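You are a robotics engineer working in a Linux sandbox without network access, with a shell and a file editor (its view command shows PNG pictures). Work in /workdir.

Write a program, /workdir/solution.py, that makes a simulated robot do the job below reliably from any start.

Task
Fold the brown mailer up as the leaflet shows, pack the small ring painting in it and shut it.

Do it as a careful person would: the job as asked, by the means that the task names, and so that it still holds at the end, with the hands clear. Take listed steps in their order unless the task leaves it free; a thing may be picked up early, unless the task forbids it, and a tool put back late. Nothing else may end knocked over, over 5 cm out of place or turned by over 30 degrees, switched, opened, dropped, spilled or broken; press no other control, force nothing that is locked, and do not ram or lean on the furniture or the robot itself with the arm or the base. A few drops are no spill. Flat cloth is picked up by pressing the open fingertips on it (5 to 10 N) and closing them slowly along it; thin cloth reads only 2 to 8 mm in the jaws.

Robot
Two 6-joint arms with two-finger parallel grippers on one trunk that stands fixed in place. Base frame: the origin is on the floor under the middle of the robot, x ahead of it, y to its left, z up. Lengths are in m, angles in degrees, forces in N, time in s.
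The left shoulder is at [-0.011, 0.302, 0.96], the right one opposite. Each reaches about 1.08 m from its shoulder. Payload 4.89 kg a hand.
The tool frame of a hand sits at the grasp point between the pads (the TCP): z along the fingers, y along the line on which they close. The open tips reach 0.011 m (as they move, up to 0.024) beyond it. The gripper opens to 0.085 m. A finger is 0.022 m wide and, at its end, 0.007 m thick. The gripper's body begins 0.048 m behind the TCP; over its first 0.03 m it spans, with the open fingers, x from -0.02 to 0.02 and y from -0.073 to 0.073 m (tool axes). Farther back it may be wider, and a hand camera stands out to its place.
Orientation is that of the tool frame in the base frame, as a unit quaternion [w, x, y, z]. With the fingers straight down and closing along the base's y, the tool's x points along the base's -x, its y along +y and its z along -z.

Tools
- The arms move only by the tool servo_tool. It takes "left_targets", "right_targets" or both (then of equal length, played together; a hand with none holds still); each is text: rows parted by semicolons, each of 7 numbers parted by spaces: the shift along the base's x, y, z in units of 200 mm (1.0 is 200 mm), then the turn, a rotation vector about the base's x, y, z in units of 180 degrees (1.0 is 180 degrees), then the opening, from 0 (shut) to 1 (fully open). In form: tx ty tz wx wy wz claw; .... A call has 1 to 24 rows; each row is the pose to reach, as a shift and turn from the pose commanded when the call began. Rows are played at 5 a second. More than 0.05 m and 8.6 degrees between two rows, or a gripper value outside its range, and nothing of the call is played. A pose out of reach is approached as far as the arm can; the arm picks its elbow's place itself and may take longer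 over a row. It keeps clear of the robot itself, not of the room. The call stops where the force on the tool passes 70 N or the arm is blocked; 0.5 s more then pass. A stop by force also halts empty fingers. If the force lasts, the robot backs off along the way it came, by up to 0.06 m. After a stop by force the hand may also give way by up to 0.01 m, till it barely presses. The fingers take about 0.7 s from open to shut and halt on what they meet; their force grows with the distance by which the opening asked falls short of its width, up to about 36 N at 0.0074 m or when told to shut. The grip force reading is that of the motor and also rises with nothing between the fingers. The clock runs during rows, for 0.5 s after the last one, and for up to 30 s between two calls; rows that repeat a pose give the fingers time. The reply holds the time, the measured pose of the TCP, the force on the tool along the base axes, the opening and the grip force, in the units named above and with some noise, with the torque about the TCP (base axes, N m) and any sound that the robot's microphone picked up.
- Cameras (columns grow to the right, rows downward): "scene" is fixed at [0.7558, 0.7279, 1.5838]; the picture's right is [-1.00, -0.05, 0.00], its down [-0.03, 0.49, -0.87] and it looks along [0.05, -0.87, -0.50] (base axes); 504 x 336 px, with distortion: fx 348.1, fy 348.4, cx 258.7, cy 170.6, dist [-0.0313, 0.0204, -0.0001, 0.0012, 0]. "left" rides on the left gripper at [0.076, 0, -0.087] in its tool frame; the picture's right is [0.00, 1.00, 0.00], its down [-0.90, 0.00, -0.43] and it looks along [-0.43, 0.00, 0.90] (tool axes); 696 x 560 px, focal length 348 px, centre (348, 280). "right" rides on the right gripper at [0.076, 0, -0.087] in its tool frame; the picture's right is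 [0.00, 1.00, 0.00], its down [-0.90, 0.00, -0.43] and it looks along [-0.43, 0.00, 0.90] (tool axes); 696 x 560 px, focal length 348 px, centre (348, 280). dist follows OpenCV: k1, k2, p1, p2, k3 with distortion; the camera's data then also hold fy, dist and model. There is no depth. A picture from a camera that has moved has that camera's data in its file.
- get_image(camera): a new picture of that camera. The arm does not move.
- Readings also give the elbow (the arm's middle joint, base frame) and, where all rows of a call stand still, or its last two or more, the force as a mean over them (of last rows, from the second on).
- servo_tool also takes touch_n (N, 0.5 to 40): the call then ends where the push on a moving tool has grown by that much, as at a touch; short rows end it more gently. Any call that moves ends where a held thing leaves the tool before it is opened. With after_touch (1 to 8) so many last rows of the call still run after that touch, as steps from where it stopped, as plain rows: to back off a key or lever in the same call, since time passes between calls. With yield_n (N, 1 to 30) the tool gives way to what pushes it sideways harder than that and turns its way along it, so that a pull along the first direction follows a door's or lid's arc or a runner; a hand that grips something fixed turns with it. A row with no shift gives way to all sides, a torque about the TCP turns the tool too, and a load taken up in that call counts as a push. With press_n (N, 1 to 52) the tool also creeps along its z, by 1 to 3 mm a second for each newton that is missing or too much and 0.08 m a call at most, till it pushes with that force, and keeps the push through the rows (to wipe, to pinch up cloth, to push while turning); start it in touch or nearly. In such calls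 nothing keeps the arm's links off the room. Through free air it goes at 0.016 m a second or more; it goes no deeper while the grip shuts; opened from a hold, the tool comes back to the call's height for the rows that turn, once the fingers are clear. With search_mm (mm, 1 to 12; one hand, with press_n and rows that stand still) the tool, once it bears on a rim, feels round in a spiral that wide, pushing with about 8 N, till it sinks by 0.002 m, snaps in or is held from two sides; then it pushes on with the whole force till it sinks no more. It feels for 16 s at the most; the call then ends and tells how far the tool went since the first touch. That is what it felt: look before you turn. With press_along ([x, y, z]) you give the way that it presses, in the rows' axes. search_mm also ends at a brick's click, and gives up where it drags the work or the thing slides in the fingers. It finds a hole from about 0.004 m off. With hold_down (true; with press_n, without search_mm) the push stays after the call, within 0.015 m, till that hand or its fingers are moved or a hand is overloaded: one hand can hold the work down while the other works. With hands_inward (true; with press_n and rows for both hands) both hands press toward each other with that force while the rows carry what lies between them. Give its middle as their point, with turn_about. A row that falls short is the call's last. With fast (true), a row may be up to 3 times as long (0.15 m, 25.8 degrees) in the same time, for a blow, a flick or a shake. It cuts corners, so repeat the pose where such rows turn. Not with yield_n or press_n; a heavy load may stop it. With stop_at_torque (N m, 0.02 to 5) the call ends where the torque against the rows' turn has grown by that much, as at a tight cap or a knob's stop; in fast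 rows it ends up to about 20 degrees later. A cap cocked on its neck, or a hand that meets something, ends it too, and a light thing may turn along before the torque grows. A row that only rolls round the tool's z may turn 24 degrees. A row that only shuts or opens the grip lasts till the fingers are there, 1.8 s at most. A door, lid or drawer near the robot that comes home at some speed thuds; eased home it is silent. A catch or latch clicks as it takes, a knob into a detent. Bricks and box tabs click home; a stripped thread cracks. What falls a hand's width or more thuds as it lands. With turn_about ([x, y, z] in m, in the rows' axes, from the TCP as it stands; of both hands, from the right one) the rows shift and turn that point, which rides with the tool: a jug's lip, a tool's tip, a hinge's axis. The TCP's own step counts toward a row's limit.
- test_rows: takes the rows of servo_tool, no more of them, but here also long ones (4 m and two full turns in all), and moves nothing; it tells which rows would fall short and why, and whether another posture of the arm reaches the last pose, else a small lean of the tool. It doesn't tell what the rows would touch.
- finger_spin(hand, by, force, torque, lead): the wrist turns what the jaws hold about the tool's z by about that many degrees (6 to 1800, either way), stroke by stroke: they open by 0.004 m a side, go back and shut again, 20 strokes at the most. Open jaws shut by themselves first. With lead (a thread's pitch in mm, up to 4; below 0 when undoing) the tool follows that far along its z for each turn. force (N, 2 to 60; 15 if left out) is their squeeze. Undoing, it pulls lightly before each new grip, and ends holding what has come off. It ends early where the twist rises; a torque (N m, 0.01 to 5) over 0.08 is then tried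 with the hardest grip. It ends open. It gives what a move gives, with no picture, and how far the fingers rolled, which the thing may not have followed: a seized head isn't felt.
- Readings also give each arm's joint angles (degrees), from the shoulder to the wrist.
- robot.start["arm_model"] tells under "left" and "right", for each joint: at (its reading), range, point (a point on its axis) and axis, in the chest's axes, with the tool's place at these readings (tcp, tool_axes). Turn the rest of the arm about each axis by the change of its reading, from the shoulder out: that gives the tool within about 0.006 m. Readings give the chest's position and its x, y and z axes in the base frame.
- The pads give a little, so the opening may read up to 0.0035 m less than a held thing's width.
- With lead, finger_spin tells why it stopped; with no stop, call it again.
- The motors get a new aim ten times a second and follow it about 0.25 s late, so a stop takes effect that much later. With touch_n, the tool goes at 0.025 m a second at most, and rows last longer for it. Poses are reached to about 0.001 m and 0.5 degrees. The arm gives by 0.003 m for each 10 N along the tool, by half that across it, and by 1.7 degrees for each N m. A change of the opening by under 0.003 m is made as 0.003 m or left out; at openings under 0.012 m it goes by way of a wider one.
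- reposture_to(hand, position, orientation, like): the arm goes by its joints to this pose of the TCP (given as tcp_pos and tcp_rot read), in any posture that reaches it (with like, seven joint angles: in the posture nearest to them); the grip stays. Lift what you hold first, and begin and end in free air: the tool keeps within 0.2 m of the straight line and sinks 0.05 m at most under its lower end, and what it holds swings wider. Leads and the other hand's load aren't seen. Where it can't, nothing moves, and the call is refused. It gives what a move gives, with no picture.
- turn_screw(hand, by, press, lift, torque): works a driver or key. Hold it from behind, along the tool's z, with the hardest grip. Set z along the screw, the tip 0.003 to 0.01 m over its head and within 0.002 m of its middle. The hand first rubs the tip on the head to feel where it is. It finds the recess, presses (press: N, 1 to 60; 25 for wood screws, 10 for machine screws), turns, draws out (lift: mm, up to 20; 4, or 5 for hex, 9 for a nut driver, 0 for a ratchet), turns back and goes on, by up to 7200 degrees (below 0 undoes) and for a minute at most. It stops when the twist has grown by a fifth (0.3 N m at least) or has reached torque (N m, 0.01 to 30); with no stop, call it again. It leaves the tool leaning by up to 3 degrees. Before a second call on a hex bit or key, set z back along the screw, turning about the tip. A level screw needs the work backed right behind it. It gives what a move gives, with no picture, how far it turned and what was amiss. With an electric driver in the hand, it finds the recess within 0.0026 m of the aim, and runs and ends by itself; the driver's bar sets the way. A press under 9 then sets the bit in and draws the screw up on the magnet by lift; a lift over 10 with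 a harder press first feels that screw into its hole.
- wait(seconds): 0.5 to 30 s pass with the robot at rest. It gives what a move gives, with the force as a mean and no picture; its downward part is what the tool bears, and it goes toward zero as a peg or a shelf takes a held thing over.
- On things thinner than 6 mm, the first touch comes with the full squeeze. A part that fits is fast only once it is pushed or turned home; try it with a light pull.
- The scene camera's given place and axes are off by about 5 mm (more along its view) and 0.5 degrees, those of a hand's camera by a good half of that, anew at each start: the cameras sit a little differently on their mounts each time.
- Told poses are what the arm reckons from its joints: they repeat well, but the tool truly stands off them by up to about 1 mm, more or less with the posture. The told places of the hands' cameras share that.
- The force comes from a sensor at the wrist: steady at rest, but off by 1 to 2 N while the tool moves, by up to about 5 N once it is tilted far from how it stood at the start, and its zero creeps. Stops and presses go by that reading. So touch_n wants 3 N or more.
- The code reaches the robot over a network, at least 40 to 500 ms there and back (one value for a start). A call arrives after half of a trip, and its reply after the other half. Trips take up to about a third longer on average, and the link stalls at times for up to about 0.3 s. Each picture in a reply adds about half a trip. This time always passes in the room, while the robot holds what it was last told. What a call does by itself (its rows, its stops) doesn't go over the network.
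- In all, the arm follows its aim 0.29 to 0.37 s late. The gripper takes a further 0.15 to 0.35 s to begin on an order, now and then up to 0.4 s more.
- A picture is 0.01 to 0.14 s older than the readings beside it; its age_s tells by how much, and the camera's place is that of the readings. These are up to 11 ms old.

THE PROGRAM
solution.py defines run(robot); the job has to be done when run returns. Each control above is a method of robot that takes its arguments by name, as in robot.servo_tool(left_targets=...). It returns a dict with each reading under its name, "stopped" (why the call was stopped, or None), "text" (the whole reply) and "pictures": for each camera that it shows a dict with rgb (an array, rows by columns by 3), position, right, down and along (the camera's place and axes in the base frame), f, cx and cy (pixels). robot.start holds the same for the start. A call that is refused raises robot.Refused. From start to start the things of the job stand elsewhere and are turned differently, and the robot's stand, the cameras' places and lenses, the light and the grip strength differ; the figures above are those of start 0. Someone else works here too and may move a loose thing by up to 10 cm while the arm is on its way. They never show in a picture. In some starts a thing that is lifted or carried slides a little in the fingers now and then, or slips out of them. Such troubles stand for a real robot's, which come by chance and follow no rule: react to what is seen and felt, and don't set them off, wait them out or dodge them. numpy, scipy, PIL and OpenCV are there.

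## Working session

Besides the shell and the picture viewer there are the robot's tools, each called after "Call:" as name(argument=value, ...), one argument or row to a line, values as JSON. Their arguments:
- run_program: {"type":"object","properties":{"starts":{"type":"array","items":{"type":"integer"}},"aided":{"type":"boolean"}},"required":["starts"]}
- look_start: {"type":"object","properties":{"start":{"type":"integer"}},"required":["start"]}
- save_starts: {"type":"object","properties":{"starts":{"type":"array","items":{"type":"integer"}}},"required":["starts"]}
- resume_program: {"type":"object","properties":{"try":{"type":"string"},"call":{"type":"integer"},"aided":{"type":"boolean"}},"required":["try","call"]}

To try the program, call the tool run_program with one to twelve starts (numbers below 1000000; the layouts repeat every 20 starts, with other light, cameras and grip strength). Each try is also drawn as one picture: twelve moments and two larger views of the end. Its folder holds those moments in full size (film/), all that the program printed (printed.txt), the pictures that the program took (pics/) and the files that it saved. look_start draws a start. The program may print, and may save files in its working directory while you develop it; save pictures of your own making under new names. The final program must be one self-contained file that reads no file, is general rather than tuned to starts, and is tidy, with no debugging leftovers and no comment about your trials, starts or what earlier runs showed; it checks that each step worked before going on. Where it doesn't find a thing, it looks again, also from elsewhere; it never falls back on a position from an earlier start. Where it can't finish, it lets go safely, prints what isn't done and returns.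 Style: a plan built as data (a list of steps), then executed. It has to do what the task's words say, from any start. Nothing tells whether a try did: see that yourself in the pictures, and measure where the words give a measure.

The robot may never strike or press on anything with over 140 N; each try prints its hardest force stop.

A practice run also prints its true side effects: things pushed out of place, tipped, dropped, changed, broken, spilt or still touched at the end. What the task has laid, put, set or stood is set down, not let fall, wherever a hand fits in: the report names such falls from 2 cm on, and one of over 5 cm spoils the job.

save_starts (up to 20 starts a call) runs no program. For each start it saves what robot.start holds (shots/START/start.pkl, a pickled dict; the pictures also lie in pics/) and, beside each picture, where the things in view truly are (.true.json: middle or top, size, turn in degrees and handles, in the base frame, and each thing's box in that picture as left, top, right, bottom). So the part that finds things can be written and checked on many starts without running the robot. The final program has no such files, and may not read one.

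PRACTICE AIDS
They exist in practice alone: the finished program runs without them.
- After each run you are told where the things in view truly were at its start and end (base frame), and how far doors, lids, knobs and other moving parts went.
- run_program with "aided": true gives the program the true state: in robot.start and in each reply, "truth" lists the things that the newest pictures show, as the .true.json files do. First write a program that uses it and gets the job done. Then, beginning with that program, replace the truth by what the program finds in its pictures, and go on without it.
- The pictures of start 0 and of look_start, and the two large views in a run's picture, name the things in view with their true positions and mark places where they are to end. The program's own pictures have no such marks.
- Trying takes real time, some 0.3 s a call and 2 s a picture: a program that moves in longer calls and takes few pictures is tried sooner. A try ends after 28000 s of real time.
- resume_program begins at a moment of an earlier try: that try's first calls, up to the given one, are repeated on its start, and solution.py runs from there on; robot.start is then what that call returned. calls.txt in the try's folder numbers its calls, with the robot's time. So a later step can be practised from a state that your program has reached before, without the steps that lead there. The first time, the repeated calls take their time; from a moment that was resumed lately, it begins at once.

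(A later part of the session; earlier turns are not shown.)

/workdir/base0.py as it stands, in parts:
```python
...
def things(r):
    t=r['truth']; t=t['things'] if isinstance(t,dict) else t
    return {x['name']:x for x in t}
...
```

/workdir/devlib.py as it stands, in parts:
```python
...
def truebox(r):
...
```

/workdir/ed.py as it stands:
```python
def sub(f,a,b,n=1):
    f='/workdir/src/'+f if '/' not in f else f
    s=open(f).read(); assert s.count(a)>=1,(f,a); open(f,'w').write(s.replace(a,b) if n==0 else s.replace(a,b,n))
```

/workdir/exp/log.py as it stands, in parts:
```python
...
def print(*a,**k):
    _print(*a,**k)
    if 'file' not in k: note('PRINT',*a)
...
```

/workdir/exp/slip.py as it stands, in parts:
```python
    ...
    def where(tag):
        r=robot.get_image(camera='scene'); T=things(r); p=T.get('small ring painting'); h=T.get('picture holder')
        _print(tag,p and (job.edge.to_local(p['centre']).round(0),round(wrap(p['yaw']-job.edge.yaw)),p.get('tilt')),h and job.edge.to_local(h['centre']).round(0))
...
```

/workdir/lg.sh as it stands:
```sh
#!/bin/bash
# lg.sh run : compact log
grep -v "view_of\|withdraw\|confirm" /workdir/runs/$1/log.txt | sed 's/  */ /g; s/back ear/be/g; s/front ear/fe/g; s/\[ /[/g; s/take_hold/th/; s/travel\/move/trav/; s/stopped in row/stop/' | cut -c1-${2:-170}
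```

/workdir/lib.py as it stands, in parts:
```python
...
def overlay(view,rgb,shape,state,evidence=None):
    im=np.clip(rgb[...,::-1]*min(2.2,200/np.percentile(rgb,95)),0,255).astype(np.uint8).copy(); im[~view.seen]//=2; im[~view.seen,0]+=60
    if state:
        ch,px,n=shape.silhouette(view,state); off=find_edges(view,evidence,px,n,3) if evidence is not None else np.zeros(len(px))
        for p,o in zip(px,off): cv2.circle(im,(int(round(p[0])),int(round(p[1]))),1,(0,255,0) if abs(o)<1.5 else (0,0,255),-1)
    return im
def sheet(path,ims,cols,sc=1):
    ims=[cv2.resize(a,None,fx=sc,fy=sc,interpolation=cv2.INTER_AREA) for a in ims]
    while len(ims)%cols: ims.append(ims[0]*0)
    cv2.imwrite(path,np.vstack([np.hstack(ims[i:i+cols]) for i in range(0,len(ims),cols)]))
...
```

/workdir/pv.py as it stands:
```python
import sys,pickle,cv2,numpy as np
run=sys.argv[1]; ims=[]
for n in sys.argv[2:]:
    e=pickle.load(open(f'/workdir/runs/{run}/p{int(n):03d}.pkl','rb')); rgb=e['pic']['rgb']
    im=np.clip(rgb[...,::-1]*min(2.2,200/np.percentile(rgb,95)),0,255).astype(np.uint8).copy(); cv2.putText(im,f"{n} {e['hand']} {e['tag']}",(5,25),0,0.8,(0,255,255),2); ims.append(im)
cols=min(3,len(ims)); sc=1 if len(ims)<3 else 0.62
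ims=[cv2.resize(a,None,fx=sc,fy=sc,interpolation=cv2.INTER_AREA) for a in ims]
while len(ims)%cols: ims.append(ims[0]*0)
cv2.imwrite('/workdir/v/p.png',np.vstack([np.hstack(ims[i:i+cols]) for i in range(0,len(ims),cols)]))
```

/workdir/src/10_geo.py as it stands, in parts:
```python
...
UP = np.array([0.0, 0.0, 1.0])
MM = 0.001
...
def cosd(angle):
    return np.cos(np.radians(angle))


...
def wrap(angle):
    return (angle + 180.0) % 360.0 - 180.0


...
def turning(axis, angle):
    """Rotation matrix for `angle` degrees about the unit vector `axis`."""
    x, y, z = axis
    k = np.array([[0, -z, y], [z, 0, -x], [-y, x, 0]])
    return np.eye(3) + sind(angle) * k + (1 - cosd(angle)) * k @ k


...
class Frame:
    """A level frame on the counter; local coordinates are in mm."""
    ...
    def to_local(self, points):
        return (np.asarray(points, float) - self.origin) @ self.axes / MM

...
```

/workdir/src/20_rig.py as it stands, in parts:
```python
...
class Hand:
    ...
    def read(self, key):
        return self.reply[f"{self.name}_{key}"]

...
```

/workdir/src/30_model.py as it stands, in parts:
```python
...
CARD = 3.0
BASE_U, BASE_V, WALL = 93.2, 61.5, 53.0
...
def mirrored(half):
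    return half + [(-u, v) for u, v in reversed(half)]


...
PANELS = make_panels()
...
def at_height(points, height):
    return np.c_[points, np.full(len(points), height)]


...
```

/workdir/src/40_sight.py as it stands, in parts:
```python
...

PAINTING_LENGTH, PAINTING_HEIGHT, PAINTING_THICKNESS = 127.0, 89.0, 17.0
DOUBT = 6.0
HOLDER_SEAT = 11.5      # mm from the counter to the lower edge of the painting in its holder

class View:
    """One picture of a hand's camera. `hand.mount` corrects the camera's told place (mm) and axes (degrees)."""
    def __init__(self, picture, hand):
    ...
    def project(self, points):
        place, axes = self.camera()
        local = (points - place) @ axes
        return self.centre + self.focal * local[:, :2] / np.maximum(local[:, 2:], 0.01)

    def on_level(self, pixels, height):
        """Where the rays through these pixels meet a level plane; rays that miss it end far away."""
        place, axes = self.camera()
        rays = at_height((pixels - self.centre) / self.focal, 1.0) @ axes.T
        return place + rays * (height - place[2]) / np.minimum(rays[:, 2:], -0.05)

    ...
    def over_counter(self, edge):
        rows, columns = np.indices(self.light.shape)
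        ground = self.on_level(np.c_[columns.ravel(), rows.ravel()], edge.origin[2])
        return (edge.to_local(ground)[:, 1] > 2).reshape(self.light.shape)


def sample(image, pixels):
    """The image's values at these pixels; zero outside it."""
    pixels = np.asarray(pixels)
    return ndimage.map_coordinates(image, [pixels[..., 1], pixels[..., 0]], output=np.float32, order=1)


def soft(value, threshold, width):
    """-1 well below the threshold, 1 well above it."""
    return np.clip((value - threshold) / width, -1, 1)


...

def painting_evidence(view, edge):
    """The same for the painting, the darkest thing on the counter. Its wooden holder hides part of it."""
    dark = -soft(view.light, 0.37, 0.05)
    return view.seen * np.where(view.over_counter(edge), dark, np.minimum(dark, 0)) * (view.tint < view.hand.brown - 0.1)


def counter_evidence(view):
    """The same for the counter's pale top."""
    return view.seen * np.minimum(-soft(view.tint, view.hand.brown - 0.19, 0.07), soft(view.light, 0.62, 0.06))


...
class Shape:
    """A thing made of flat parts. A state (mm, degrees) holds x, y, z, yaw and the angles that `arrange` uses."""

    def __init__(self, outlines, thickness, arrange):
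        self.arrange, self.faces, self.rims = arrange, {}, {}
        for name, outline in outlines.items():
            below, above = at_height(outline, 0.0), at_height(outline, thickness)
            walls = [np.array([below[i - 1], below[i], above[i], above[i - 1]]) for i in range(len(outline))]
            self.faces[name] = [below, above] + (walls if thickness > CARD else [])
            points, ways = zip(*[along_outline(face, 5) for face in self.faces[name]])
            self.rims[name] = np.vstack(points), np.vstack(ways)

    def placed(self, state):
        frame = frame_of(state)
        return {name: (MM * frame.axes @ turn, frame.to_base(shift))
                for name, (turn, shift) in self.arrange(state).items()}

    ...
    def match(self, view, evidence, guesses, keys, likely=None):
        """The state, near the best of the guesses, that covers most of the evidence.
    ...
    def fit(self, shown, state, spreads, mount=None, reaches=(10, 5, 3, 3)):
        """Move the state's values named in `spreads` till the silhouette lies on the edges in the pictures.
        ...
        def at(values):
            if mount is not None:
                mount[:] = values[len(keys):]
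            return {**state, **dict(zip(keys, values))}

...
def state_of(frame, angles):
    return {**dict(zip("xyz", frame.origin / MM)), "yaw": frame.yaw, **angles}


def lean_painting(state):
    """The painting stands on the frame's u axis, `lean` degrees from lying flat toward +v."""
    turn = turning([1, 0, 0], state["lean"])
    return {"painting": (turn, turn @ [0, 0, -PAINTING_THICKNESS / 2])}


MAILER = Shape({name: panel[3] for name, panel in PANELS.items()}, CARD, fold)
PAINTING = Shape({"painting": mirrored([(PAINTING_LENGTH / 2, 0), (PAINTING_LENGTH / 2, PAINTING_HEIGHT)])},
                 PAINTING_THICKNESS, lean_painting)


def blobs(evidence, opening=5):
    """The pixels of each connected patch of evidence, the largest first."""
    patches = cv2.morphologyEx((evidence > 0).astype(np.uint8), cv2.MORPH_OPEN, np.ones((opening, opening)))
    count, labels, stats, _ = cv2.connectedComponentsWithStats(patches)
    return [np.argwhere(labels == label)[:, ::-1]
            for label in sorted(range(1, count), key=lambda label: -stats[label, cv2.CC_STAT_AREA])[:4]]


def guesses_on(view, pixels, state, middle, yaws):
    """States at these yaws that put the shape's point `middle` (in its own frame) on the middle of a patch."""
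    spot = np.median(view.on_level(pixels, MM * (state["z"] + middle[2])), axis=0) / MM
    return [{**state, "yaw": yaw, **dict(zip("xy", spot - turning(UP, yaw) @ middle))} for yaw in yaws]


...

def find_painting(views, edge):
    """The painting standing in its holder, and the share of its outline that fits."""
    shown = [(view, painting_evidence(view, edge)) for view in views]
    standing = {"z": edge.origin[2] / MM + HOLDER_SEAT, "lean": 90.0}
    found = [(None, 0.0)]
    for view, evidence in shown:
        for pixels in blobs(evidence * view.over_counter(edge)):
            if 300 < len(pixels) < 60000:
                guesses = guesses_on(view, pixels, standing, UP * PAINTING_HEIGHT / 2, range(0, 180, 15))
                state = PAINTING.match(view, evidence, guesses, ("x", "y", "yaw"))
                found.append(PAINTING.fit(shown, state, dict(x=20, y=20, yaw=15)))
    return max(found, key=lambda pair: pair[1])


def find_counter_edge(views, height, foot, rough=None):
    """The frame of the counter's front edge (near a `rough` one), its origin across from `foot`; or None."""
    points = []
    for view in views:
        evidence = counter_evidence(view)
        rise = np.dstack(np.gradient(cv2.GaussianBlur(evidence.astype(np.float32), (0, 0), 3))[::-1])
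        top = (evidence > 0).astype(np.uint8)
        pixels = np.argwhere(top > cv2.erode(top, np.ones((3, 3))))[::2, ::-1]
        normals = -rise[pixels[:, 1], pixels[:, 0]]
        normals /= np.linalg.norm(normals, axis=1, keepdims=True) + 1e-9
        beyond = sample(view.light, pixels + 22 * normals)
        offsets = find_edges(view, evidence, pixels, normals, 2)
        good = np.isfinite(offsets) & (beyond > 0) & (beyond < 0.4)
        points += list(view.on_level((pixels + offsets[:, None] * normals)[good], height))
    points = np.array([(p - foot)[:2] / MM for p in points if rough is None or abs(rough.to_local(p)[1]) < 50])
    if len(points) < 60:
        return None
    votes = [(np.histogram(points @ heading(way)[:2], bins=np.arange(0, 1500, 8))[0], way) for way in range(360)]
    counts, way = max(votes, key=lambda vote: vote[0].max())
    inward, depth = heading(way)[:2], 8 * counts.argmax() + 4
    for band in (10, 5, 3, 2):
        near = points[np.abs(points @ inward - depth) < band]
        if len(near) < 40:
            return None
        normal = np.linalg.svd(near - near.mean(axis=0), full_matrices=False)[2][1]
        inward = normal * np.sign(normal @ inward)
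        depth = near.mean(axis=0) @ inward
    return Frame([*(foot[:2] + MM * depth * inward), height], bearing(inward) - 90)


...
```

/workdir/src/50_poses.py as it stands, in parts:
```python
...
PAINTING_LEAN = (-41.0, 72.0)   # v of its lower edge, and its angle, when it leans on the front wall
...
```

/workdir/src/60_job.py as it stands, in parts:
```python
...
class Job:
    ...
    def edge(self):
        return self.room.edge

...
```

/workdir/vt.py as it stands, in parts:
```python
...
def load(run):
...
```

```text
start 11: the program ran to its end; ended at 23 s after 10 calls; force stops 0; side effects: art mini is still touched; picture: runs/088_start11/film.png
truly, at the start (base frame, m): brown mailer middle [0.726, -0.322, 0.913], turned 157.0 degrees; small ring painting middle [1.012, -0.063, 0.967], turned -55.0 degrees; brown mailer inside top [0.724, -0.325, 0.914], turned 157.0 degrees; brown mailer right lid wing middle [0.563, -0.444, 0.913], turned to 0.0 degrees (shut 90.0, open 0.0); brown mailer right back ear middle [0.584, -0.356, 0.913], turned to -0.0 degrees (shut 90.0, open 0.0); brown mailer lid middle [0.657, -0.482, 0.913], turned to 0.0 degrees (shut 90.0, open 0.0); brown mailer tuck flap middle [0.625, -0.558, 0.912], turned to 0.0 degrees (shut 90.0, open 0.0); brown mailer right inner wall middle [0.561, -0.251, 0.913], turned to 0.0 degrees (shut 90.0, open 0.0); brown mailer right wall top middle [0.588, -0.263, 0.913], turned to -0.0 degrees (shut 90.0, open 0.0); brown mailer right outer wall middle [0.615, -0.275, 0.913], turned to -0.0 degrees (shut 90.0, open 0.0); brown mailer back wall middle [0.691, -0.403, 0.913], turned to -0.1 degrees (shut 90.0, open 0.0); brown mailer left lid wing middle [0.75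, -0.523, 0.913], turned to 0.0 degrees (shut 90.0, open 0.0); brown mailer right front ear middle [0.652, -0.196, 0.913], turned to -0.0 degrees (shut 90.0, open 0.0); brown mailer left back ear middle [0.799, -0.447, 0.913], turned to -0.0 degrees (shut 90.0, open 0.0); grey wiping cloth middle [0.448, -0.728, 0.912], its own corners [[0.241, -0.744, 0.912], [0.455, -0.927, 0.912], [0.643, -0.715, 0.912], [0.43, -0.532, 0.912]], 100% lying open; brown mailer front wall middle [0.76, -0.241, 0.913], turned to -0.0 degrees (shut 90.0, open 0.0)
truly, at the end (base frame, m): brown mailer middle [0.726, -0.322, 0.913], turned 157.0 degrees; small ring painting middle [0.577, -0.302, 0.964], turned -74.0 degrees; brown mailer inside top [0.724, -0.325, 0.914], turned 157.0 degrees; brown mailer right inner wall middle [0.561, -0.251, 0.913], turned to 0.0 degrees (shut 90.0, open 0.0); brown mailer right wall top middle [0.588, -0.263, 0.913], turned to -0.0 degrees (shut 90.0, open 0.0); brown mailer right outer wall middle [0.615, -0.275, 0.913], turned to -0.0 degrees (shut 90.0, open 0.0); brown mailer right back ear middle [0.584, -0.356, 0.913], turned to -0.0 degrees (shut 90.0, open 0.0); brown mailer right front ear middle [0.652, -0.196, 0.913], turned to -0.0 degrees (shut 90.0, open 0.0); brown mailer right lid wing middle [0.563, -0.444, 0.913], turned to 0.0 degrees (shut 90.0, open 0.0); brown mailer back wall middle [0.691, -0.403, 0.913], turned to -0.1 degrees (shut 90.0, open 0.0); brown mailer front wall middle [0.76, -0.241, 0.913], turned to -0.0 degrees (shut 90.0, open 0.0); brown mailer lid middle [0.657, -0.482, 0.913], turned to 0.0 degrees (shut 90.0, open 0.0); brown mailer tuck flap middle [0.625, -0.558, 0.912], turned to 0.0 degrees (shut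 90.0, open 0.0); brown mailer left outer wall middle [0.836, -0.368, 0.913], turned to -0.0 degrees (shut 90.0, open 0.0); brown mailer left back ear middle [0.799, -0.447, 0.913], turned to -0.0 degrees (shut 90.0, open 0.0); brown mailer left front ear middle [0.867, -0.287, 0.913], turned to -0.0 degrees (shut 90.0, open 0.0)
truly, parts that move: brown mailer right lid wing turns from 90 (shut) to 0 (open) degrees: 0 at the start, 0 to 0 on the way, 0 at the end; brown mailer right back ear turns from 90 (shut) to 0 (open) degrees: -0 at the start, -0 to -0 on the way, -0 at the end; brown mailer lid turns from 90 (shut) to 0 (open) degrees: 0 at the start, 0 to 0 on the way, 0 at the end; brown mailer tuck flap turns from 90 (shut) to 0 (open) degrees: 0 at the start, 0 to 0 on the way, 0 at the end; brown mailer right inner wall turns from 90 (shut) to 0 (open) degrees: 0 at the start, 0 to 0 on the way, 0 at the end; brown mailer right wall top turns from 90 (shut) to 0 (open) degrees: -0 at the start, -0 to -0 on the way, -0 at the end; brown mailer right outer wall turns from 90 (shut) to 0 (open) degrees: -0 at the start, -0 to -0 on the way, -0 at the end; brown mailer back wall turns from 90 (shut) to 0 (open) degrees: -0.1 at the start, -0.1 to -0.1 on the way, -0.1 at the end
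11 left carried; off [ 0.1 -0.5  1.9] (np.float64(1.0), 108) w 16.799999999999997

start 13: the program ran to its end; ended at 26 s after 10 calls; force stops 0; side effects: art mini is still touched; picture: runs/088_start13/film.png
truly, at the start (base frame, m): brown mailer middle [0.849, -0.273, 0.913], turned 97.0 degrees; small ring painting middle [1.049, -0.051, 0.967], turned 98.0 degrees; brown mailer inside top [0.845, -0.273, 0.914], turned 97.0 degrees; brown mailer tuck flap middle [0.594, -0.306, 0.912], turned to 0.0 degrees (shut 90.0, open 0.0); brown mailer lid middle [0.676, -0.296, 0.913], turned to 0.0 degrees (shut 90.0, open 0.0); brown mailer left lid wing middle [0.687, -0.396, 0.913], turned to 0.0 degrees (shut 90.0, open 0.0); brown mailer right lid wing middle [0.661, -0.195, 0.913], turned to 0.0 degrees (shut 90.0, open 0.0)
truly, at the end (base frame, m): brown mailer middle [0.849, -0.273, 0.913], turned 97.0 degrees; small ring painting middle [0.573, -0.312, 0.965], turned 106.0 degrees; brown mailer inside top [0.845, -0.273, 0.914], turned 97.0 degrees; brown mailer tuck flap middle [0.594, -0.306, 0.912], turned to 0.0 degrees (shut 90.0, open 0.0); brown mailer right lid wing middle [0.661, -0.195, 0.913], turned to 0.0 degrees (shut 90.0, open 0.0); brown mailer lid middle [0.676, -0.296, 0.913], turned to 0.0 degrees (shut 90.0, open 0.0); brown mailer left lid wing middle [0.687, -0.396, 0.913], turned to 0.0 degrees (shut 90.0, open 0.0); brown mailer back wall middle [0.761, -0.284, 0.913], turned to -0.1 degrees (shut 90.0, open 0.0); brown mailer right back ear middle [0.748, -0.168, 0.913], turned to -0.0 degrees (shut 90.0, open 0.0); brown mailer left back ear middle [0.778, -0.4, 0.913], turned to -0.0 degrees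 (shut 90.0, open 0.0); brown mailer right outer wall middle [0.833, -0.154, 0.913], turned to -0.0 degrees (shut 90.0, open 0.0); brown mailer right wall top middle [0.829, -0.124, 0.913], turned to -0.0 degrees (shut 90.0, open 0.0); side cupboard drawer middle [0.706, -0.407, 0.753], slid to 0.0 (shut 0.0, open 0.4); brown mailer right inner wall middle [0.826, -0.095, 0.913], turned to 0.0 degrees (shut 90.0, open 0.0); brown mailer left outer wall middle [0.864, -0.392, 0.913], turned to -0.0 degrees (shut 90.0, open 0.0); brown mailer left wall top middle [0.868, -0.421, 0.913], turned to -0.0 degrees (shut 90.0, open 0.0)
truly, parts that move: brown mailer tuck flap turns from 90 (shut) to 0 (open) degrees: 0 at the start, 0 to 0 on the way, 0 at the end; brown mailer lid turns from 90 (shut) to 0 (open) degrees: 0 at the start, 0 to 0 on the way, 0 at the end; brown mailer left lid wing turns from 90 (shut) to 0 (open) degrees: 0 at the start, 0 to 0 on the way, 0 at the end; brown mailer right lid wing turns from 90 (shut) to 0 (open) degrees: 0 at the start, 0 to 0 on the way, 0 at the end; brown mailer right front ear turns from 90 (shut) to 0 (open) degrees: -0 at the start, -0 to -0 on the way, -0 at the end; brown mailer right inner wall turns from 90 (shut) to 0 (open) degrees: 0 at the start, 0 to 0 on the way, 0 at the end; brown mailer right wall top turns from 90 (shut) to 0 (open) degrees: -0 at the start, -0 to -0 on the way, -0 at the end; brown mailer right outer wall turns from 90 (shut) to 0 (open) degrees: -0 at the start, -0 to -0 on the way, -0 at the end
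13 left carried; off [ 1.4 -0.1  3.9] (np.float64(1.0), 72) w 16.7

start 14: the program ran to its end; ended at 27 s after 11 calls; force stops 0; side effects: art mini is still touched; picture: runs/088_start14/film.png
truly, at the start (base frame, m): brown mailer middle [0.695, -0.321, 0.912], turned -137.0 degrees; small ring painting middle [0.951, -0.121, 0.967], turned 147.0 degrees; brown mailer inside top [0.698, -0.323, 0.914], turned -137.0 degrees; brown mailer right front ear middle [0.551, -0.336, 0.912], turned to -0.0 degrees (shut 90.0, open 0.0); brown mailer right inner wall middle [0.563, -0.442, 0.912], turned to 0.0 degrees (shut 90.0, open 0.0); brown mailer right wall top middle [0.585, -0.422, 0.912], turned to 0.0 degrees (shut 90.0, open 0.0); brown mailer right outer wall middle [0.607, -0.402, 0.912], turned to 0.0 degrees (shut 90.0, open 0.0); brown mailer front wall middle [0.636, -0.256, 0.912], turned to 0.0 degrees (shut 90.0, open 0.0); brown mailer right back ear middle [0.668, -0.464, 0.912], turned to 0.0 degrees (shut 90.0, open 0.0); brown mailer back wall middle [0.755, -0.386, 0.912], turned to -0.0 degrees (shut 90.0, open 0.0)
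truly, at the end (base frame, m): brown mailer middle [0.695, -0.321, 0.912], turned -137.0 degrees; small ring painting middle [0.535, -0.345, 0.966], turned -75.0 degrees; brown mailer inside top [0.698, -0.323, 0.914], turned -137.0 degrees; brown mailer right inner wall middle [0.563, -0.442, 0.912], turned to 0.0 degrees (shut 90.0, open 0.0); brown mailer right wall top middle [0.585, -0.422, 0.912], turned to 0.0 degrees (shut 90.0, open 0.0); brown mailer right front ear middle [0.551, -0.336, 0.912], turned to -0.0 degrees (shut 90.0, open 0.0); brown mailer right outer wall middle [0.607, -0.402, 0.912], turned to 0.0 degrees (shut 90.0, open 0.0); brown mailer right back ear middle [0.668, -0.464, 0.912], turned to 0.0 degrees (shut 90.0, open 0.0); brown mailer front wall middle [0.636, -0.256, 0.912], turned to 0.0 degrees (shut 90.0, open 0.0); brown mailer back wall middle [0.755, -0.386, 0.912], turned to -0.0 degrees (shut 90.0, open 0.0); brown mailer right lid wing middle [0.74, -0.519, 0.912], turned to 0.0 degrees (shut 90.0, open 0.0); side cupboard drawer middle [0.6, -0.513, 0.753], slid to 0.0 (shut 0.0, open 0.4); brown mailer lid middle [0.813, -0.449, 0.912], turned to -0.0 degrees (shut 90.0, open 0.0); brown mailer left front ear middle [0.723, -0.177, 0.912], turned to -0.0 degrees (shut 90.0, open 0.0); brown mailer left outer wall middle [0.784, -0.239, 0.912], turned to 0.0 degrees (shut 90.0, open 0.0); brown mailer left back ear middle [0.84, -0.305, 0.912], turned to 0.0 degrees (shut 90.0, open 0.0)
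truly, parts that move: brown mailer right front ear turns from 90 (shut) to 0 (open) degrees: -0 at the start, -0 to -0 on the way, -0 at the end; brown mailer right inner wall turns from 90 (shut) to 0 (open) degrees: 0 at the start, 0 to 0 on the way, 0 at the end; brown mailer right wall top turns from 90 (shut) to 0 (open) degrees: 0 at the start, 0 to 0 on the way, 0 at the end; brown mailer right outer wall turns from 90 (shut) to 0 (open) degrees: 0 at the start, 0 to 0 on the way, 0 at the end; brown mailer front wall turns from 90 (shut) to 0 (open) degrees: 0 at the start, 0 to 0 on the way, 0 at the end; brown mailer right back ear turns from 90 (shut) to 0 (open) degrees: 0 at the start, 0 to 0 on the way, 0 at the end; brown mailer back wall turns from 90 (shut) to 0 (open) degrees: -0 at the start, -0 to -0 on the way, -0 at the end; brown mailer left inner wall turns from 90 (shut) to 0 (open) degrees: 0 at the start, 0 to 0 on the way, 0 at the end
14 right carried; off [ 0.3 -0.  -1.2] (np.float64(-0.1), 108) w 16.799999999999997
```

```bash
cd /workdir && grep -h "STEP\| pic " runs/085_start8/log.txt | tail -32 | cut -c1-60 | tr '\n' ';'; echo; grep -h "heard" runs/085_start*/log.txt | sed 's/.*t[0-9]* [lr] //; s/\[.*\] w.*\] //' | sort | uniq -c; ./lg.sh 085_start8 | tail -8
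```

```text
 pic 17 right look back 72, front 77, L back ear 80, L front;STEP 6 roll the first side wall over and lock it calls 106; pic 18 right confirm  ; pic 19 right look back 88, front 88, L back ear 90, L front;STEP 7 roll the other side wall over and lock it calls 135; pic 20 right confirm  ; pic 21 right look back 88, front 88, L inner 85, L top 94, ; pic 22 right confirm  ; pic 23 right look back 89, front 89, L inner 85, L top 94, ;STEP 8 stand the painting in the box calls 171; pic 24 right confirm  [[1.005, -0.013, 0.967], -161.0, 90]; pic 25 right look back 89, front 90, L back ear 90, L front; pic 26 right look_for_painting  [[1.005, -0.013, 0.967], -1; pic 27 right look_for_painting  [[1.005, -0.013, 0.967], -1; pic 28 left confirm  [[1.005, -0.013, 0.967], -161.0, 90]; pic 29 right look back 89, front 90, L back ear 90, L front;STEP 9 lay the painting flat calls 201; pic 30 right confirm  [[0.565, -0.312, 0.958], 105.0, 66]; pic 31 right look back 89, front 90, L back ear 90, L front;STEP 10 fold one wing of the lid in calls 217; pic 32 left confirm  ; pic 33 right look back 90, front 90, L back ear 90, L front;STEP 11 fold the other wing in calls 231; pic 34 right confirm  ; pic 35 right look back 90, front 90, L back ear 90, L front;STEP 12 fold the flap calls 246; pic 36 left confirm  ; pic 37 right confirm  ; pic 38 right look back 89, front 90, L back ear 90, L front;STEP 13 shut the lid calls 266; pic 39 right confirm  ; pic 40 right look back 91, front 89, L back ear 90, L front;
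     10 roll_side/touch heard:click, click stopped in row 1 (left: 
 278 t591 r shut_lid/move [0. -37. 69.7] w54.4 [0.9 1.3 0.3] 
 279 t592 r shut_lid/move [0.3 -45. 72.7] w70.3 [0.8 -0.3 0. ] 
 280 t594 r shut_lid/touch [0.2 -46.3 54.5] w70.3 [1.8 -0.7 4.6] 
 281 t596 r shut_lid/press [0.3 -44.2 50.8] w72.2 [0.1 1.5 9.8] 
 282 t597 r shut_lid/rise/move [0.3 -47. 52.9] w70.3 [0.4 -1.6 2. ] 
 283 t598 r shut_lid/move [0.2 -47.3 131.4] w70.3 [1. 0. -0.8] 
 pic 40 right look back 91, front 89, L be 90, L fe 90, L inner 85, L lid wing 89, L outer 90, L top 94, lid 91, R fe 90, R lid wing 89, R top 93, tuck flap 89 ([0.611, -
PRINT The mailer is folded, packed and shut.
```

```bash
cd /workdir && ./py pv.py 085_start8 26 27 29 30 31 40
```

```text
(no output)
```

View /workdir/v/p.png

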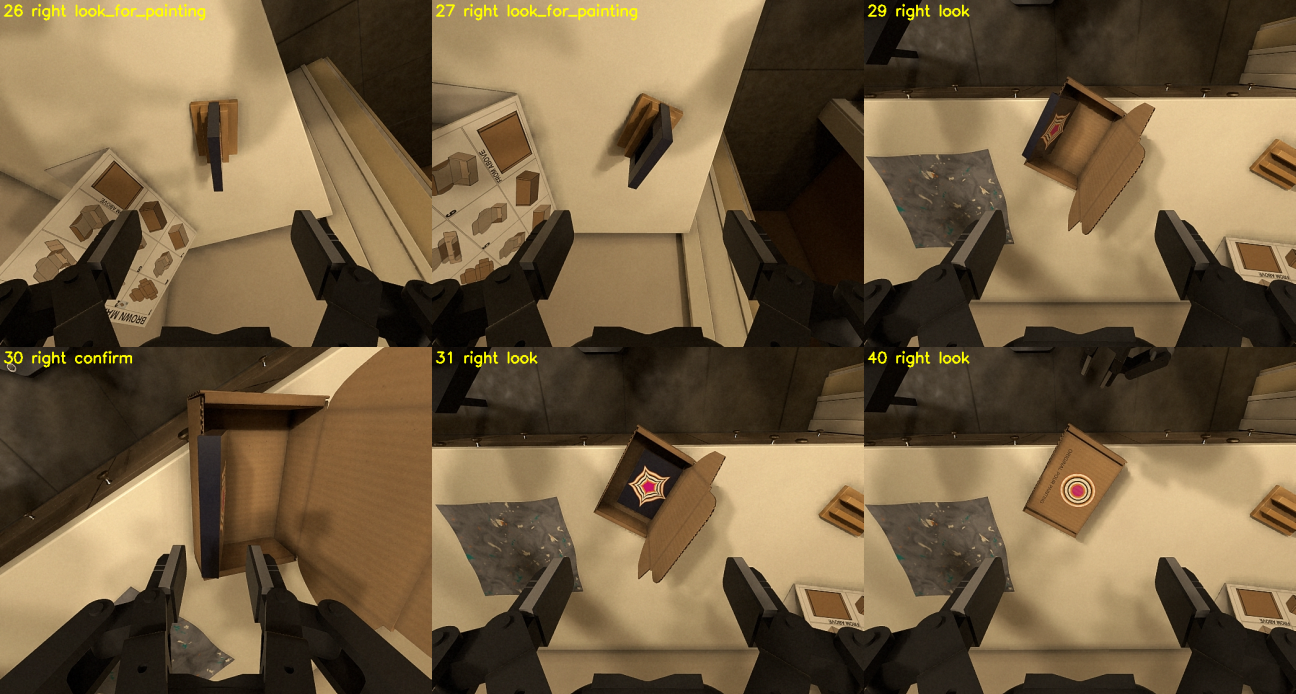

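```bash
cd /workdir && cat > e_.py <<'E'
from ed import *
import re
sub('40_sight.py','''DOUBT = 6.0
''','''DOUBT = 6.0             # evidence that a fold has to gain by leaving its likely angle
''')
sub('40_sight.py','''def painting_evidence(view, edge):
    """The same for the painting, the darkest thing on the counter. Its wooden holder hides part of it."""
    dark = -soft(view.light, 0.37, 0.05)
    return view.seen * np.where(view.over_counter(edge), dark, np.minimum(dark, 0)) * (view.tint < view.hand.brown - 0.1)
''','''def painting_evidence(view, edge):
    """The same for the painting, the darkest thing on the counter, with a bright print in its middle.

    Brown counts little against it, as the wooden holder or the card may hide it.
    """
    dark, brown = -soft(view.light, 0.37, 0.05), view.tint > view.hand.brown - 0.1
    evidence = np.where(brown, -0.3, np.where(view.over_counter(edge), dark, np.minimum(dark, 0)))
    patches = ndimage.binary_closing(evidence * view.seen > 0, iterations=2)
    return view.seen * np.where(ndimage.binary_fill_holes(patches) & ~patches, 1, evidence)
''')
sub('40_sight.py','''def lean_painting(state):
    """The painting stands on the frame's u axis, `lean` degrees from lying flat toward +v."""
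    turn = turning([1, 0, 0], state["lean"])
    return {"painting": (turn, turn @ [0, 0, -PAINTING_THICKNESS / 2])}
''','''def rest_painting(state):
    """The painting rests at the frame's origin, raised by `lean` toward +v and turned by `heel` in its own plane."""
    turn = turning([1, 0, 0], state["lean"]) @ turning(UP, state["heel"])
    return {"painting": (turn, UP * (np.abs(turn[2]) @ PAINTING_SIZE) / 2)}


def painting_pose(state):
    """The painting's middle, and its axes along its length, its height and its thickness."""
    turn, middle = PAINTING.placed(state)["painting"]
    return middle, turn / MM
''')
sub('40_sight.py','''PAINTING = Shape({"painting": mirrored([(PAINTING_LENGTH / 2, 0), (PAINTING_LENGTH / 2, PAINTING_HEIGHT)])},
                 PAINTING_THICKNESS, lean_painting)
''','''PAINTING = Shape({"painting": mirrored([(PAINTING_LENGTH / 2, side * PAINTING_HEIGHT / 2) for side in (-1, 1)])},
                 (-PAINTING_THICKNESS / 2, PAINTING_THICKNESS / 2), rest_painting)
''')
sub('40_sight.py','''for name, panel in PANELS.items()}, CARD, fold)''','''for name, panel in PANELS.items()}, (0.0, CARD), fold)''')
sub('40_sight.py','''    def __init__(self, outlines, thickness, arrange):''','''    def __init__(self, outlines, heights, arrange):''')
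sub('40_sight.py','''            below, above = at_height(outline, 0.0), at_height(outline, thickness)
''','''            below, above = (at_height(outline, height) for height in heights)
''')
sub('40_sight.py','''(walls if thickness > CARD else [])''','''(walls if np.ptp(heights) > CARD else [])''')
sub('40_sight.py','''PAINTING_LENGTH, PAINTING_HEIGHT, PAINTING_THICKNESS = 127.0, 89.0, 17.0
''','''PAINTING_LENGTH, PAINTING_HEIGHT, PAINTING_THICKNESS = PAINTING_SIZE = 127.0, 89.0, 17.0
''')
E
./py e_.py; cat > t.py <<'E'
from vt import *
ims=[]
for run,ns in (('085_start8',(27,29,30,31)),('085_start11',(30,31)),('085_start0',(-9,-11)),('085_start4',(-9,))):
    es=load(run)
    for n in ns:
        e=es[n]; v=View(e['pic'],e['H']); ev=painting_evidence(v,e['job'].edge)
        im=overlay(v,e['pic']['rgb'],None,None); im[ev>0.5]=(0,255,0); im[(ev>0)&(ev<=0.5)]=(0,120,0); ims.append(im)
sheet('v/p.png',ims,3,0.6)
E
./py t.py
```

```text
Traceback (most recent call last):
  File "/workdir/t.py", line 6, in <module>
    e=es[n]; v=View(e['pic'],e['H']); ev=painting_evidence(v,e['job'].edge)
                                         ~~~~~~~~~~~~~~~~~^^^^^^^^^^^^^^^^^
  File "/workdir/src/40_sight.py", line 108, in painting_evidence
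    dark, brown = -soft(view.light, 0.37, 0.05), view.tint > view.hand.brown - 0.1
                                                             ~~~~~~~~~~~~~~~~^~~~~
TypeError: unsupported operand type(s) for -: 'NoneType' and 'float'
```

View /workdir/v/p.png

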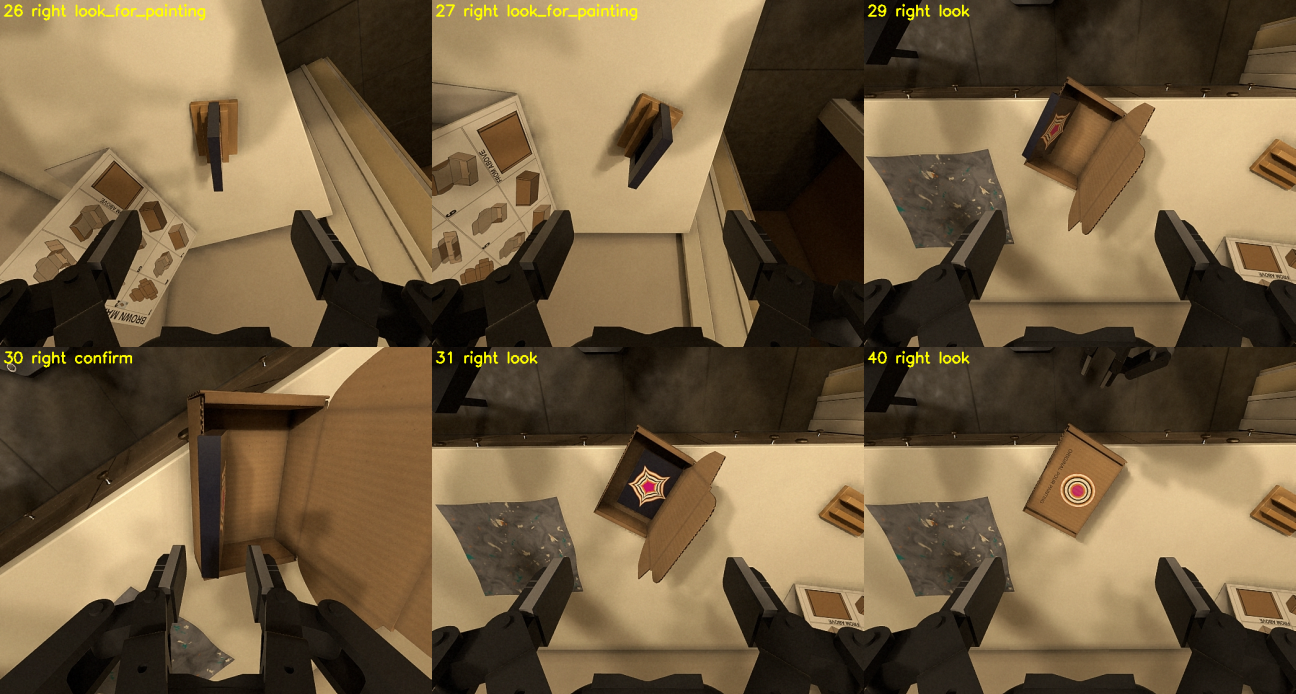

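```bash
cd /workdir && cat > t.py <<'E'
from vt import *
ims=[]
for run,ns in (('085_start8',(27,29,30,31)),('085_start11',(30,31)),('085_start0',((8,),(9,))),('085_start4',((9,),))):
    es=load(run)
    for n in ns:
        e=es[n] if isinstance(n,int) else [x for x in es if x['step'][0]==n[0]][-1]
        v=View(e['pic'],e['H']); ev=painting_evidence(v,e['job'].edge)
        im=overlay(v,e['pic']['rgb'],None,None); im[ev>0.5]=(0,255,0); im[(ev>0)&(ev<=0.5)]=(0,120,0); ims.append(im)
sheet('v/p.png',ims,3,0.6)
E
./py t.py && echo ok
```

```text
ok
```

View /workdir/v/p.png

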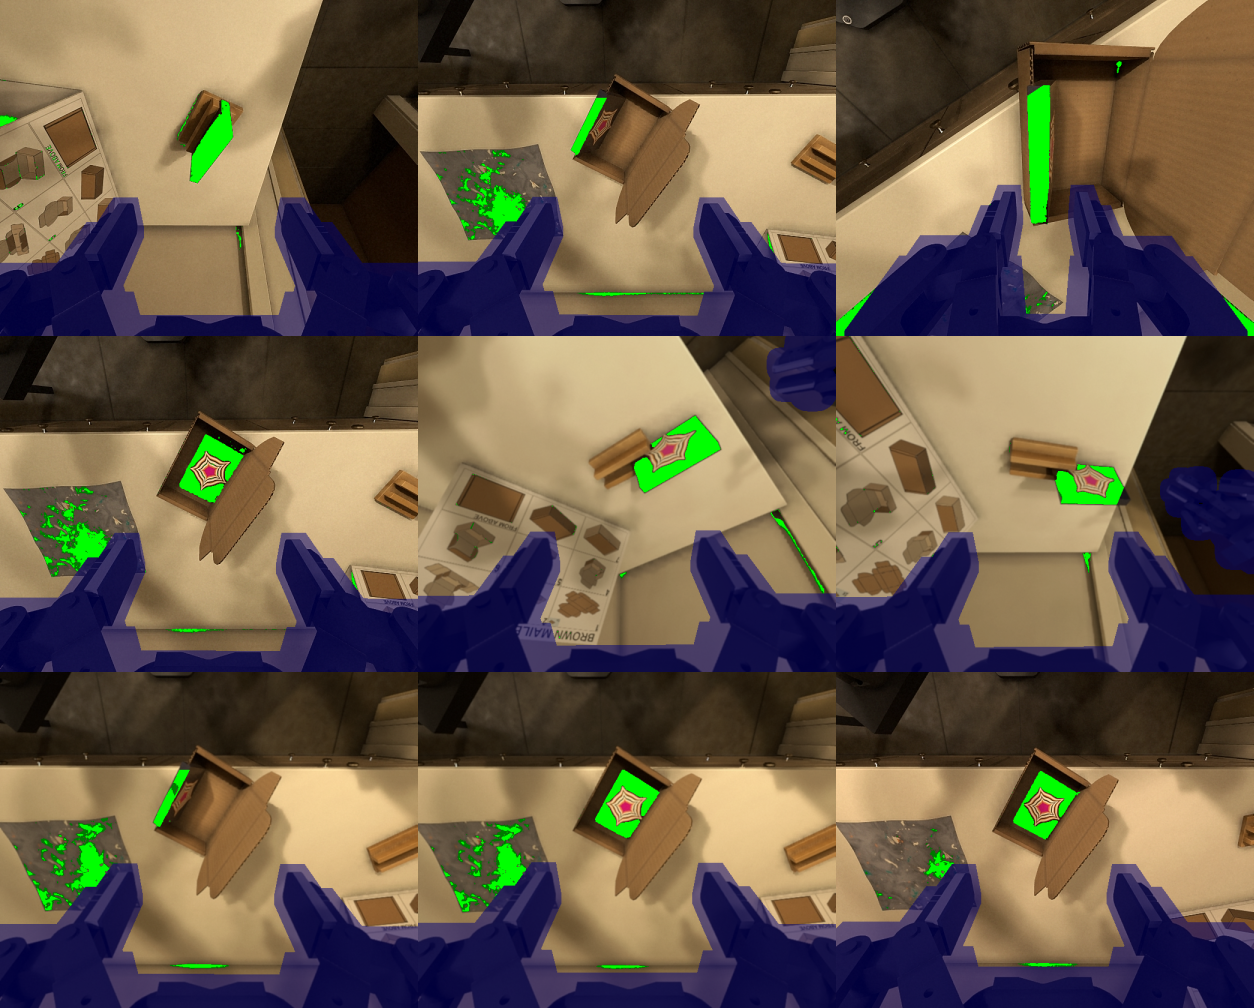

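```bash
cd /workdir && cat > t.py <<'E'
from vt import *
def truepaint(e):
    p=things(e)['small ring painting']; t=p['tilt']
    return p
for run in ('085_start8','085_start0','085_start4','084_start10','085_start11'):
    es=load(run)
    for e in es:
        if e['hand']!='right' or e['step'][0] not in (8,9) or 'small ring painting' not in things(e) or e['tag']=='confirm': continue
        p=things(e)['small ring painting']; v=View(e['pic'],e['H']); job=e['job']
        A=turning(UP,p['yaw'])@turning([1,0,0],p['tilt']); c=np.array(p['centre']); cam=v.told_place
        def stat(P):
            px=v.project(P); return '%.2f/%.2f'%(np.median(sample(v.tint,px))-job.right.brown,np.median(sample(v.light,px)))
        n=A[:,2]*np.sign((cam-c)@A[:,2]); up=A[:,1]*(np.sign(A[2,1]) or 1)
        face=np.array([c+MM*(8.5*n+a*A[:,0]+b*up) for a in(-56,-50,50,56) for b in (10,20,30,38)])
        top=np.array([c+MM*(44.5*up+a*A[:,0]) for a in range(-50,51,10)])
        b=job.box
        out=[run[4:],e['n'],p['tilt'],'face',stat(face),'top',stat(top) if p['tilt']%180>5 else '']
        if e['tag']=='look': out+=['floor',stat(np.array([job.edge.at(u,-60) for u in range(-100,400,20)])),'cloth',stat(np.array([c for c in [np.array(things(e)['grey wiping cloth']['centre'])+MM*np.array([a,b,0]) for a in (-40,0,40) for b in (-40,0,40)]])) if 'grey wiping cloth' in things(e) else '','boxfloor',stat(np.array([b.at(u,w,3) for u in (-75,75) for w in (-40,-20,0)]))]
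        print(*out)
E
./py t.py
```

```text
start8 25 90 face -0.82/0.00 top -0.82/0.00 floor -0.23/0.23 cloth  boxfloor 0.31/0.20
start8 26 90 face -0.27/0.39 top -0.62/0.19
start8 27 90 face -0.25/0.27 top -0.59/0.20
start8 29 66 face 0.06/0.19 top -0.73/0.22 floor -0.24/0.23 cloth  boxfloor 0.07/0.14
start8 31 0 face -0.64/0.18 top  floor -0.21/0.22 cloth  boxfloor 0.06/0.14
start0 25 90 face -0.71/0.12 top -0.87/0.00 floor -0.17/0.22 cloth  boxfloor 0.41/0.17
start0 26 90 face -0.52/0.23 top -0.61/0.18
start0 27 90 face -0.45/0.26 top -0.59/0.18
start0 29 71 face 0.05/0.22 top -0.63/0.26 floor -0.18/0.22 cloth  boxfloor 0.25/0.15
start0 31 0 face -0.63/0.18 top  floor -0.20/0.23 cloth  boxfloor 0.32/0.12
start4 31 90 face -0.88/0.00 top -0.88/0.00 floor -0.17/0.22 cloth  boxfloor 0.36/0.19
start4 32 90 face -0.51/0.24 top -0.62/0.19
start4 33 90 face -0.34/0.60 top -0.58/0.21
start4 35 67 face 0.03/0.21 top -0.67/0.18 floor -0.17/0.22 cloth  boxfloor 0.20/0.17
start4 37 0 face -0.63/0.19 top  floor -0.19/0.22 cloth  boxfloor 0.30/0.13
start10 27 90 face -0.82/0.00 top -0.82/0.00 floor -0.24/0.26 cloth  boxfloor 0.39/0.22
start10 28 90 face -0.46/0.30 top -0.55/0.20
start10 29 90 face -0.22/0.50 top -0.57/0.22
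start10 31 113 face -0.08/0.16 top -0.71/0.18 floor -0.24/0.26 cloth  boxfloor 0.31/0.15
start10 33 180 face -0.58/0.19 top  floor -0.23/0.26 cloth  boxfloor 0.30/0.16
start11 25 90 face -0.63/0.14 top -0.78/0.00 floor -0.18/0.26 cloth  boxfloor 0.26/0.21
start11 26 90 face -0.42/0.27 top -0.49/0.20
start11 27 90 face -0.47/0.26 top -0.49/0.21
start11 29 90 face -0.78/0.00 top -0.78/0.00 floor -0.22/0.25 cloth  boxfloor 0.35/0.20
start11 30 90 face -0.45/0.29 top -0.52/0.22
start11 31 90 face -0.48/0.25 top -0.43/0.26
```

```bash
cd /workdir && cat > e_.py <<'E'
from ed import *
s=open('src/40_sight.py').read()
a=s.index('def painting_evidence'); b=s.index('def counter_evidence')
s=s[:a]+'''def blue_evidence(view):
    """The same for those faces of the painting that look upward: they are dark and bluish."""
    return view.seen * np.minimum(-soft(view.light, 0.37, 0.05), -soft(view.tint, view.hand.brown - 0.37, 0.06))


def painting_evidence(view, edge):
    """The same for the whole painting, the darkest thing on the counter. Its wooden holder may hide part of it."""
    dark = np.where(view.tint < view.hand.brown - 0.1, -soft(view.light, 0.37, 0.05), 0)
    return view.seen * np.where(view.over_counter(edge), dark, np.minimum(dark, np.maximum(blue_evidence(view), 0)))


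'''+s[b:]
a=s.index('def find_painting'); b=s.index('def find_counter_edge')
s=s[:a]+'''def find_painting(views, edge):
    """The painting, upright or flat on the counter, and the share of its outline that fits."""
    shown = [(view, painting_evidence(view, edge)) for view in views]
    found = [(None, 0.0)]
    for (view, evidence), (seat, lean) in itertools.product(shown, ((HOLDER_SEAT, 90.0), (0.0, 0.0))):
        resting = {"z": edge.origin[2] / MM + seat, "lean": lean, "heel": 0.0}
        for pixels in blobs(evidence * view.over_counter(edge)):
            if 300 < len(pixels) < 30000:
                guesses = guesses_on(view, pixels, resting, rest_painting(resting)["painting"][1], range(0, 180, 15))
                state = PAINTING.match(view, evidence, guesses, ("x", "y", "yaw"))
                found.append(PAINTING.fit(shown, state, dict(x=20, y=20, yaw=15, z=SP[0], lean=SP[1], heel=SP[1])))
    return max(found, key=lambda pair: pair[1])


def find_packed(view, box):
    """The painting in the box, flat on the floor or leaning on the front wall; None if it does not show there."""
    def patch(height):
        spots = np.vstack([box.to_local(view.on_level(pixels, box.origin[2] + MM * height))[:, :2]
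                           for pixels in blobs(blue_evidence(view), 3, 40)] + [np.empty((0, 2))])
        spots = spots[(np.abs(spots) < (BASE_U, BASE_V + 25)).all(axis=1)]
        if len(spots) < 300:
            return np.zeros(2), np.zeros(2)
        middle, size, _ = cv2.minAreaRect(spots.astype(np.float32))
        return np.array(middle), np.sort(size)

    middle, (width, length) = patch(CARD + PAINTING_THICKNESS)
    if width > 45 and length < PAINTING_LENGTH + 11:
        return state_of(Frame(box.at(*middle, CARD), box.yaw), {"lean": 0.0, "heel": 0.0})
    middle, (width, length) = patch(CARD + PAINTING_HEIGHT - 2)
    if width < 30 and length > 0.7 * PAINTING_LENGTH and middle[1] < -45:
        return leaning_painting(box, middle[0], middle[1] + PAINTING_HEIGHT / 2 * cosd(PAINTING_LEAN[1]))
    return None


def leaning_painting(box, u, v):
    return state_of(Frame(box.at(u, v, CARD), box.yaw), {"lean": 180 - PAINTING_LEAN[1], "heel": 0.0})


SP=[2,2]
'''+s[b:]
s=s.replace("def blobs(evidence, opening=5):","def blobs(evidence, opening=5, most=4):").replace("cv2.CC_STAT_AREA])[:4]]","cv2.CC_STAT_AREA])[:most]]")
open('src/40_sight.py','w').write(s)
E
./py e_.py; ls runs/*/log.pkl | tr '\n' ' '; cat > vp.py <<'E'
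from vt import *
def err(st,e):
    if st is None: return None
    p=things(e)['small ring painting']; m,A=painting_pose(st); f=Frame(p['centre'],p['yaw'])
    return '%s y%.1f l%.0f/%d h%.1f'%(f.to_local(m).round(1),wrap(2*(st['yaw']-p['yaw']))/2,st['lean'],p['tilt'],st['heel'])
if __name__=='__main__':
  for run in sys.argv[1:]:
    es=load(run)
    groups=[[e for e in es if e['tag'] in('<listcomp>','survey') and e['step'][0]==0]]
    lp=[e for e in es if e['tag']=='look_for_painting']; groups+=[lp[i:i+2] for i in range(0,len(lp)-1,2)]
    for g in groups:
        if not g: continue
        later=[e for e in es if e['n']>g[-1]['n']] or [g[-1]]
        vs=[View(e['pic'],e['H']) for e in g]
        for e in g: e['H'].mount=later[0]['mount']
        edge=later[0]['job'].edge; e=[e for e in g if 'small ring painting' in things(e)][-1]
        for sp in ([0.01,0.01],[2,2]):
            SP[:]=sp; t=time.time(); st,sh=find_painting(vs,edge); print(run[4:],g[0]['n'],'%.2f'%sh,err(st,e),'%.0fs'%(time.time()-t),end=' | ')
        print()
    for e in es:
        if e['tag']=='look' and e['step'][0] in (7,8,9) and e['last'] and 'brown mailer' in things(e):
            st=find_packed(View(e['pic'],e['H']),truebox(e)); print('   packed',e['step'][0],err(st,e) if st else None,end=';')
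    print()
E
./py vp.py 085_start8 085_start0 085_start4 084_start10 085_start11 085_start13
```

```text
runs/060_start0/log.pkl runs/060_start1/log.pkl runs/060_start2/log.pkl runs/060_start3/log.pkl runs/060_start4/log.pkl runs/060_start5/log.pkl runs/060_start6/log.pkl runs/060_start7/log.pkl runs/060_start8/log.pkl runs/060_start9/log.pkl runs/061_start10/log.pkl runs/061_start11/log.pkl runs/061_start12/log.pkl runs/061_start13/log.pkl runs/061_start14/log.pkl runs/061_start15/log.pkl runs/061_start16/log.pkl runs/061_start17/log.pkl runs/061_start18/log.pkl runs/061_start19/log.pkl start8 0 0.37 [ 1.4 -1.4 -0.6] y-0.5 l90/90 h-0.0 1s | start8 0 0.39 [ 1.2 -1.1 -1.2] y-0.5 l89/90 h-0.1 1s | 
start8 26 0.48 [ 2.6 -3.   0.1] y-0.3 l90/90 h-0.0 1s | start8 26 0.48 [ 3.  -2.1 -0.3] y-0.2 l89/90 h-0.3 1s | 
   packed 7 None;   packed 8 [1.7 4.2 0.9] y0.1 l108/66 h0.0;   packed 9 [1.  2.1 0.5] y-0.2 l0/0 h0.0;
start0 0 0.50 [ 1.  -0.8 -0.5] y-0.3 l90/90 h-0.0 2s | start0 0 0.51 [ 2.4 -3.  -2.6] y0.2 l89/90 h0.2 2s | 
start0 26 0.59 [ 0.1 -0.5 -0.5] y0.1 l90/90 h-0.0 1s | start0 26 0.60 [ 0.2 -1.2 -1. ] y0.3 l89/90 h-0.2 1s | 
   packed 7 None;   packed 8 [ 1.7 -0.9 -0.1] y0.1 l108/71 h0.0;   packed 9 [1.9 1.  0.5] y0.1 l0/0 h0.0;
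start4 0 0.31 [-1.4 -0.4  1.4] y-0.4 l90/90 h0.0 1s | start4 0 0.32 [-1.6 -0.3  1.9] y-0.5 l90/90 h-0.4 1s | 
start4 32 0.39 [ 0.4 -1.1  0.3] y-0.6 l90/90 h0.0 0s | start4 32 0.50 [  9.7 -10.3  -0.5] y-0.5 l79/90 h0.4 0s | 
   packed 7 None;   packed 8 [0.9 3.  0.9] y-0.2 l108/67 h0.0;   packed 9 [0.3 0.2 0.5] y-0.2 l0/0 h0.0;
start10 28 0.37 [ 0.6 -1.5 -0.5] y0.1 l90/90 h-0.0 0s | start10 28 0.41 [-9.2 10.3 -1.9] y0.1 l77/90 h0.5 0s | 
   packed 7 None;   packed 8 None;   packed 9 [-2.6  0.9  0.5] y0.8 l0/180 h0.0;
start11 0 0.39 [-3.4 -2.9  4.9] y0.8 l90/90 h-0.0 1s | start11 0 0.40 [-1.  -4.9  4.2] y6.0 l94/90 h5.4 1s | 
start11 26 0.46 [-0.2 -4.6 -0.9] y-0.1 l90/90 h-0.0 0s | start11 26 0.55 [-0.1 -1.5 -3.8] y-0.1 l90/90 h0.1 0s | 
start11 30 0.43 [-5.1 -8.5  2.1] y6.9 l90/90 h-0.0 0s | start11 30 0.70 [-0.7 -3.  -3.6] y0.3 l90/90 h-7.5 0s | 
   packed 7 None;
start13 0 0.50 [-0.2 -1.   0.1] y-1.1 l90/90 h-0.0 1s | start13 0 0.48 [-0.2 -1.6 -0.4] y-1.2 l90/90 h-0.4 1s | 
start13 26 0.54 [-0.3 -2.3 -0. ] y-0.4 l90/90 h-0.0 1s | start13 26 0.59 [-0.9 -0.3  1.4] y-1.9 l91/90 h-1.4 1s | 
start13 30 0.65 [-0.4 -1.  -0. ] y0.1 l90/90 h-0.0 1s | start13 30 0.66 [-0.4 -2.  -0.6] y-0.3 l89/90 h-0.1 1s | 
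   packed 7 None;
```

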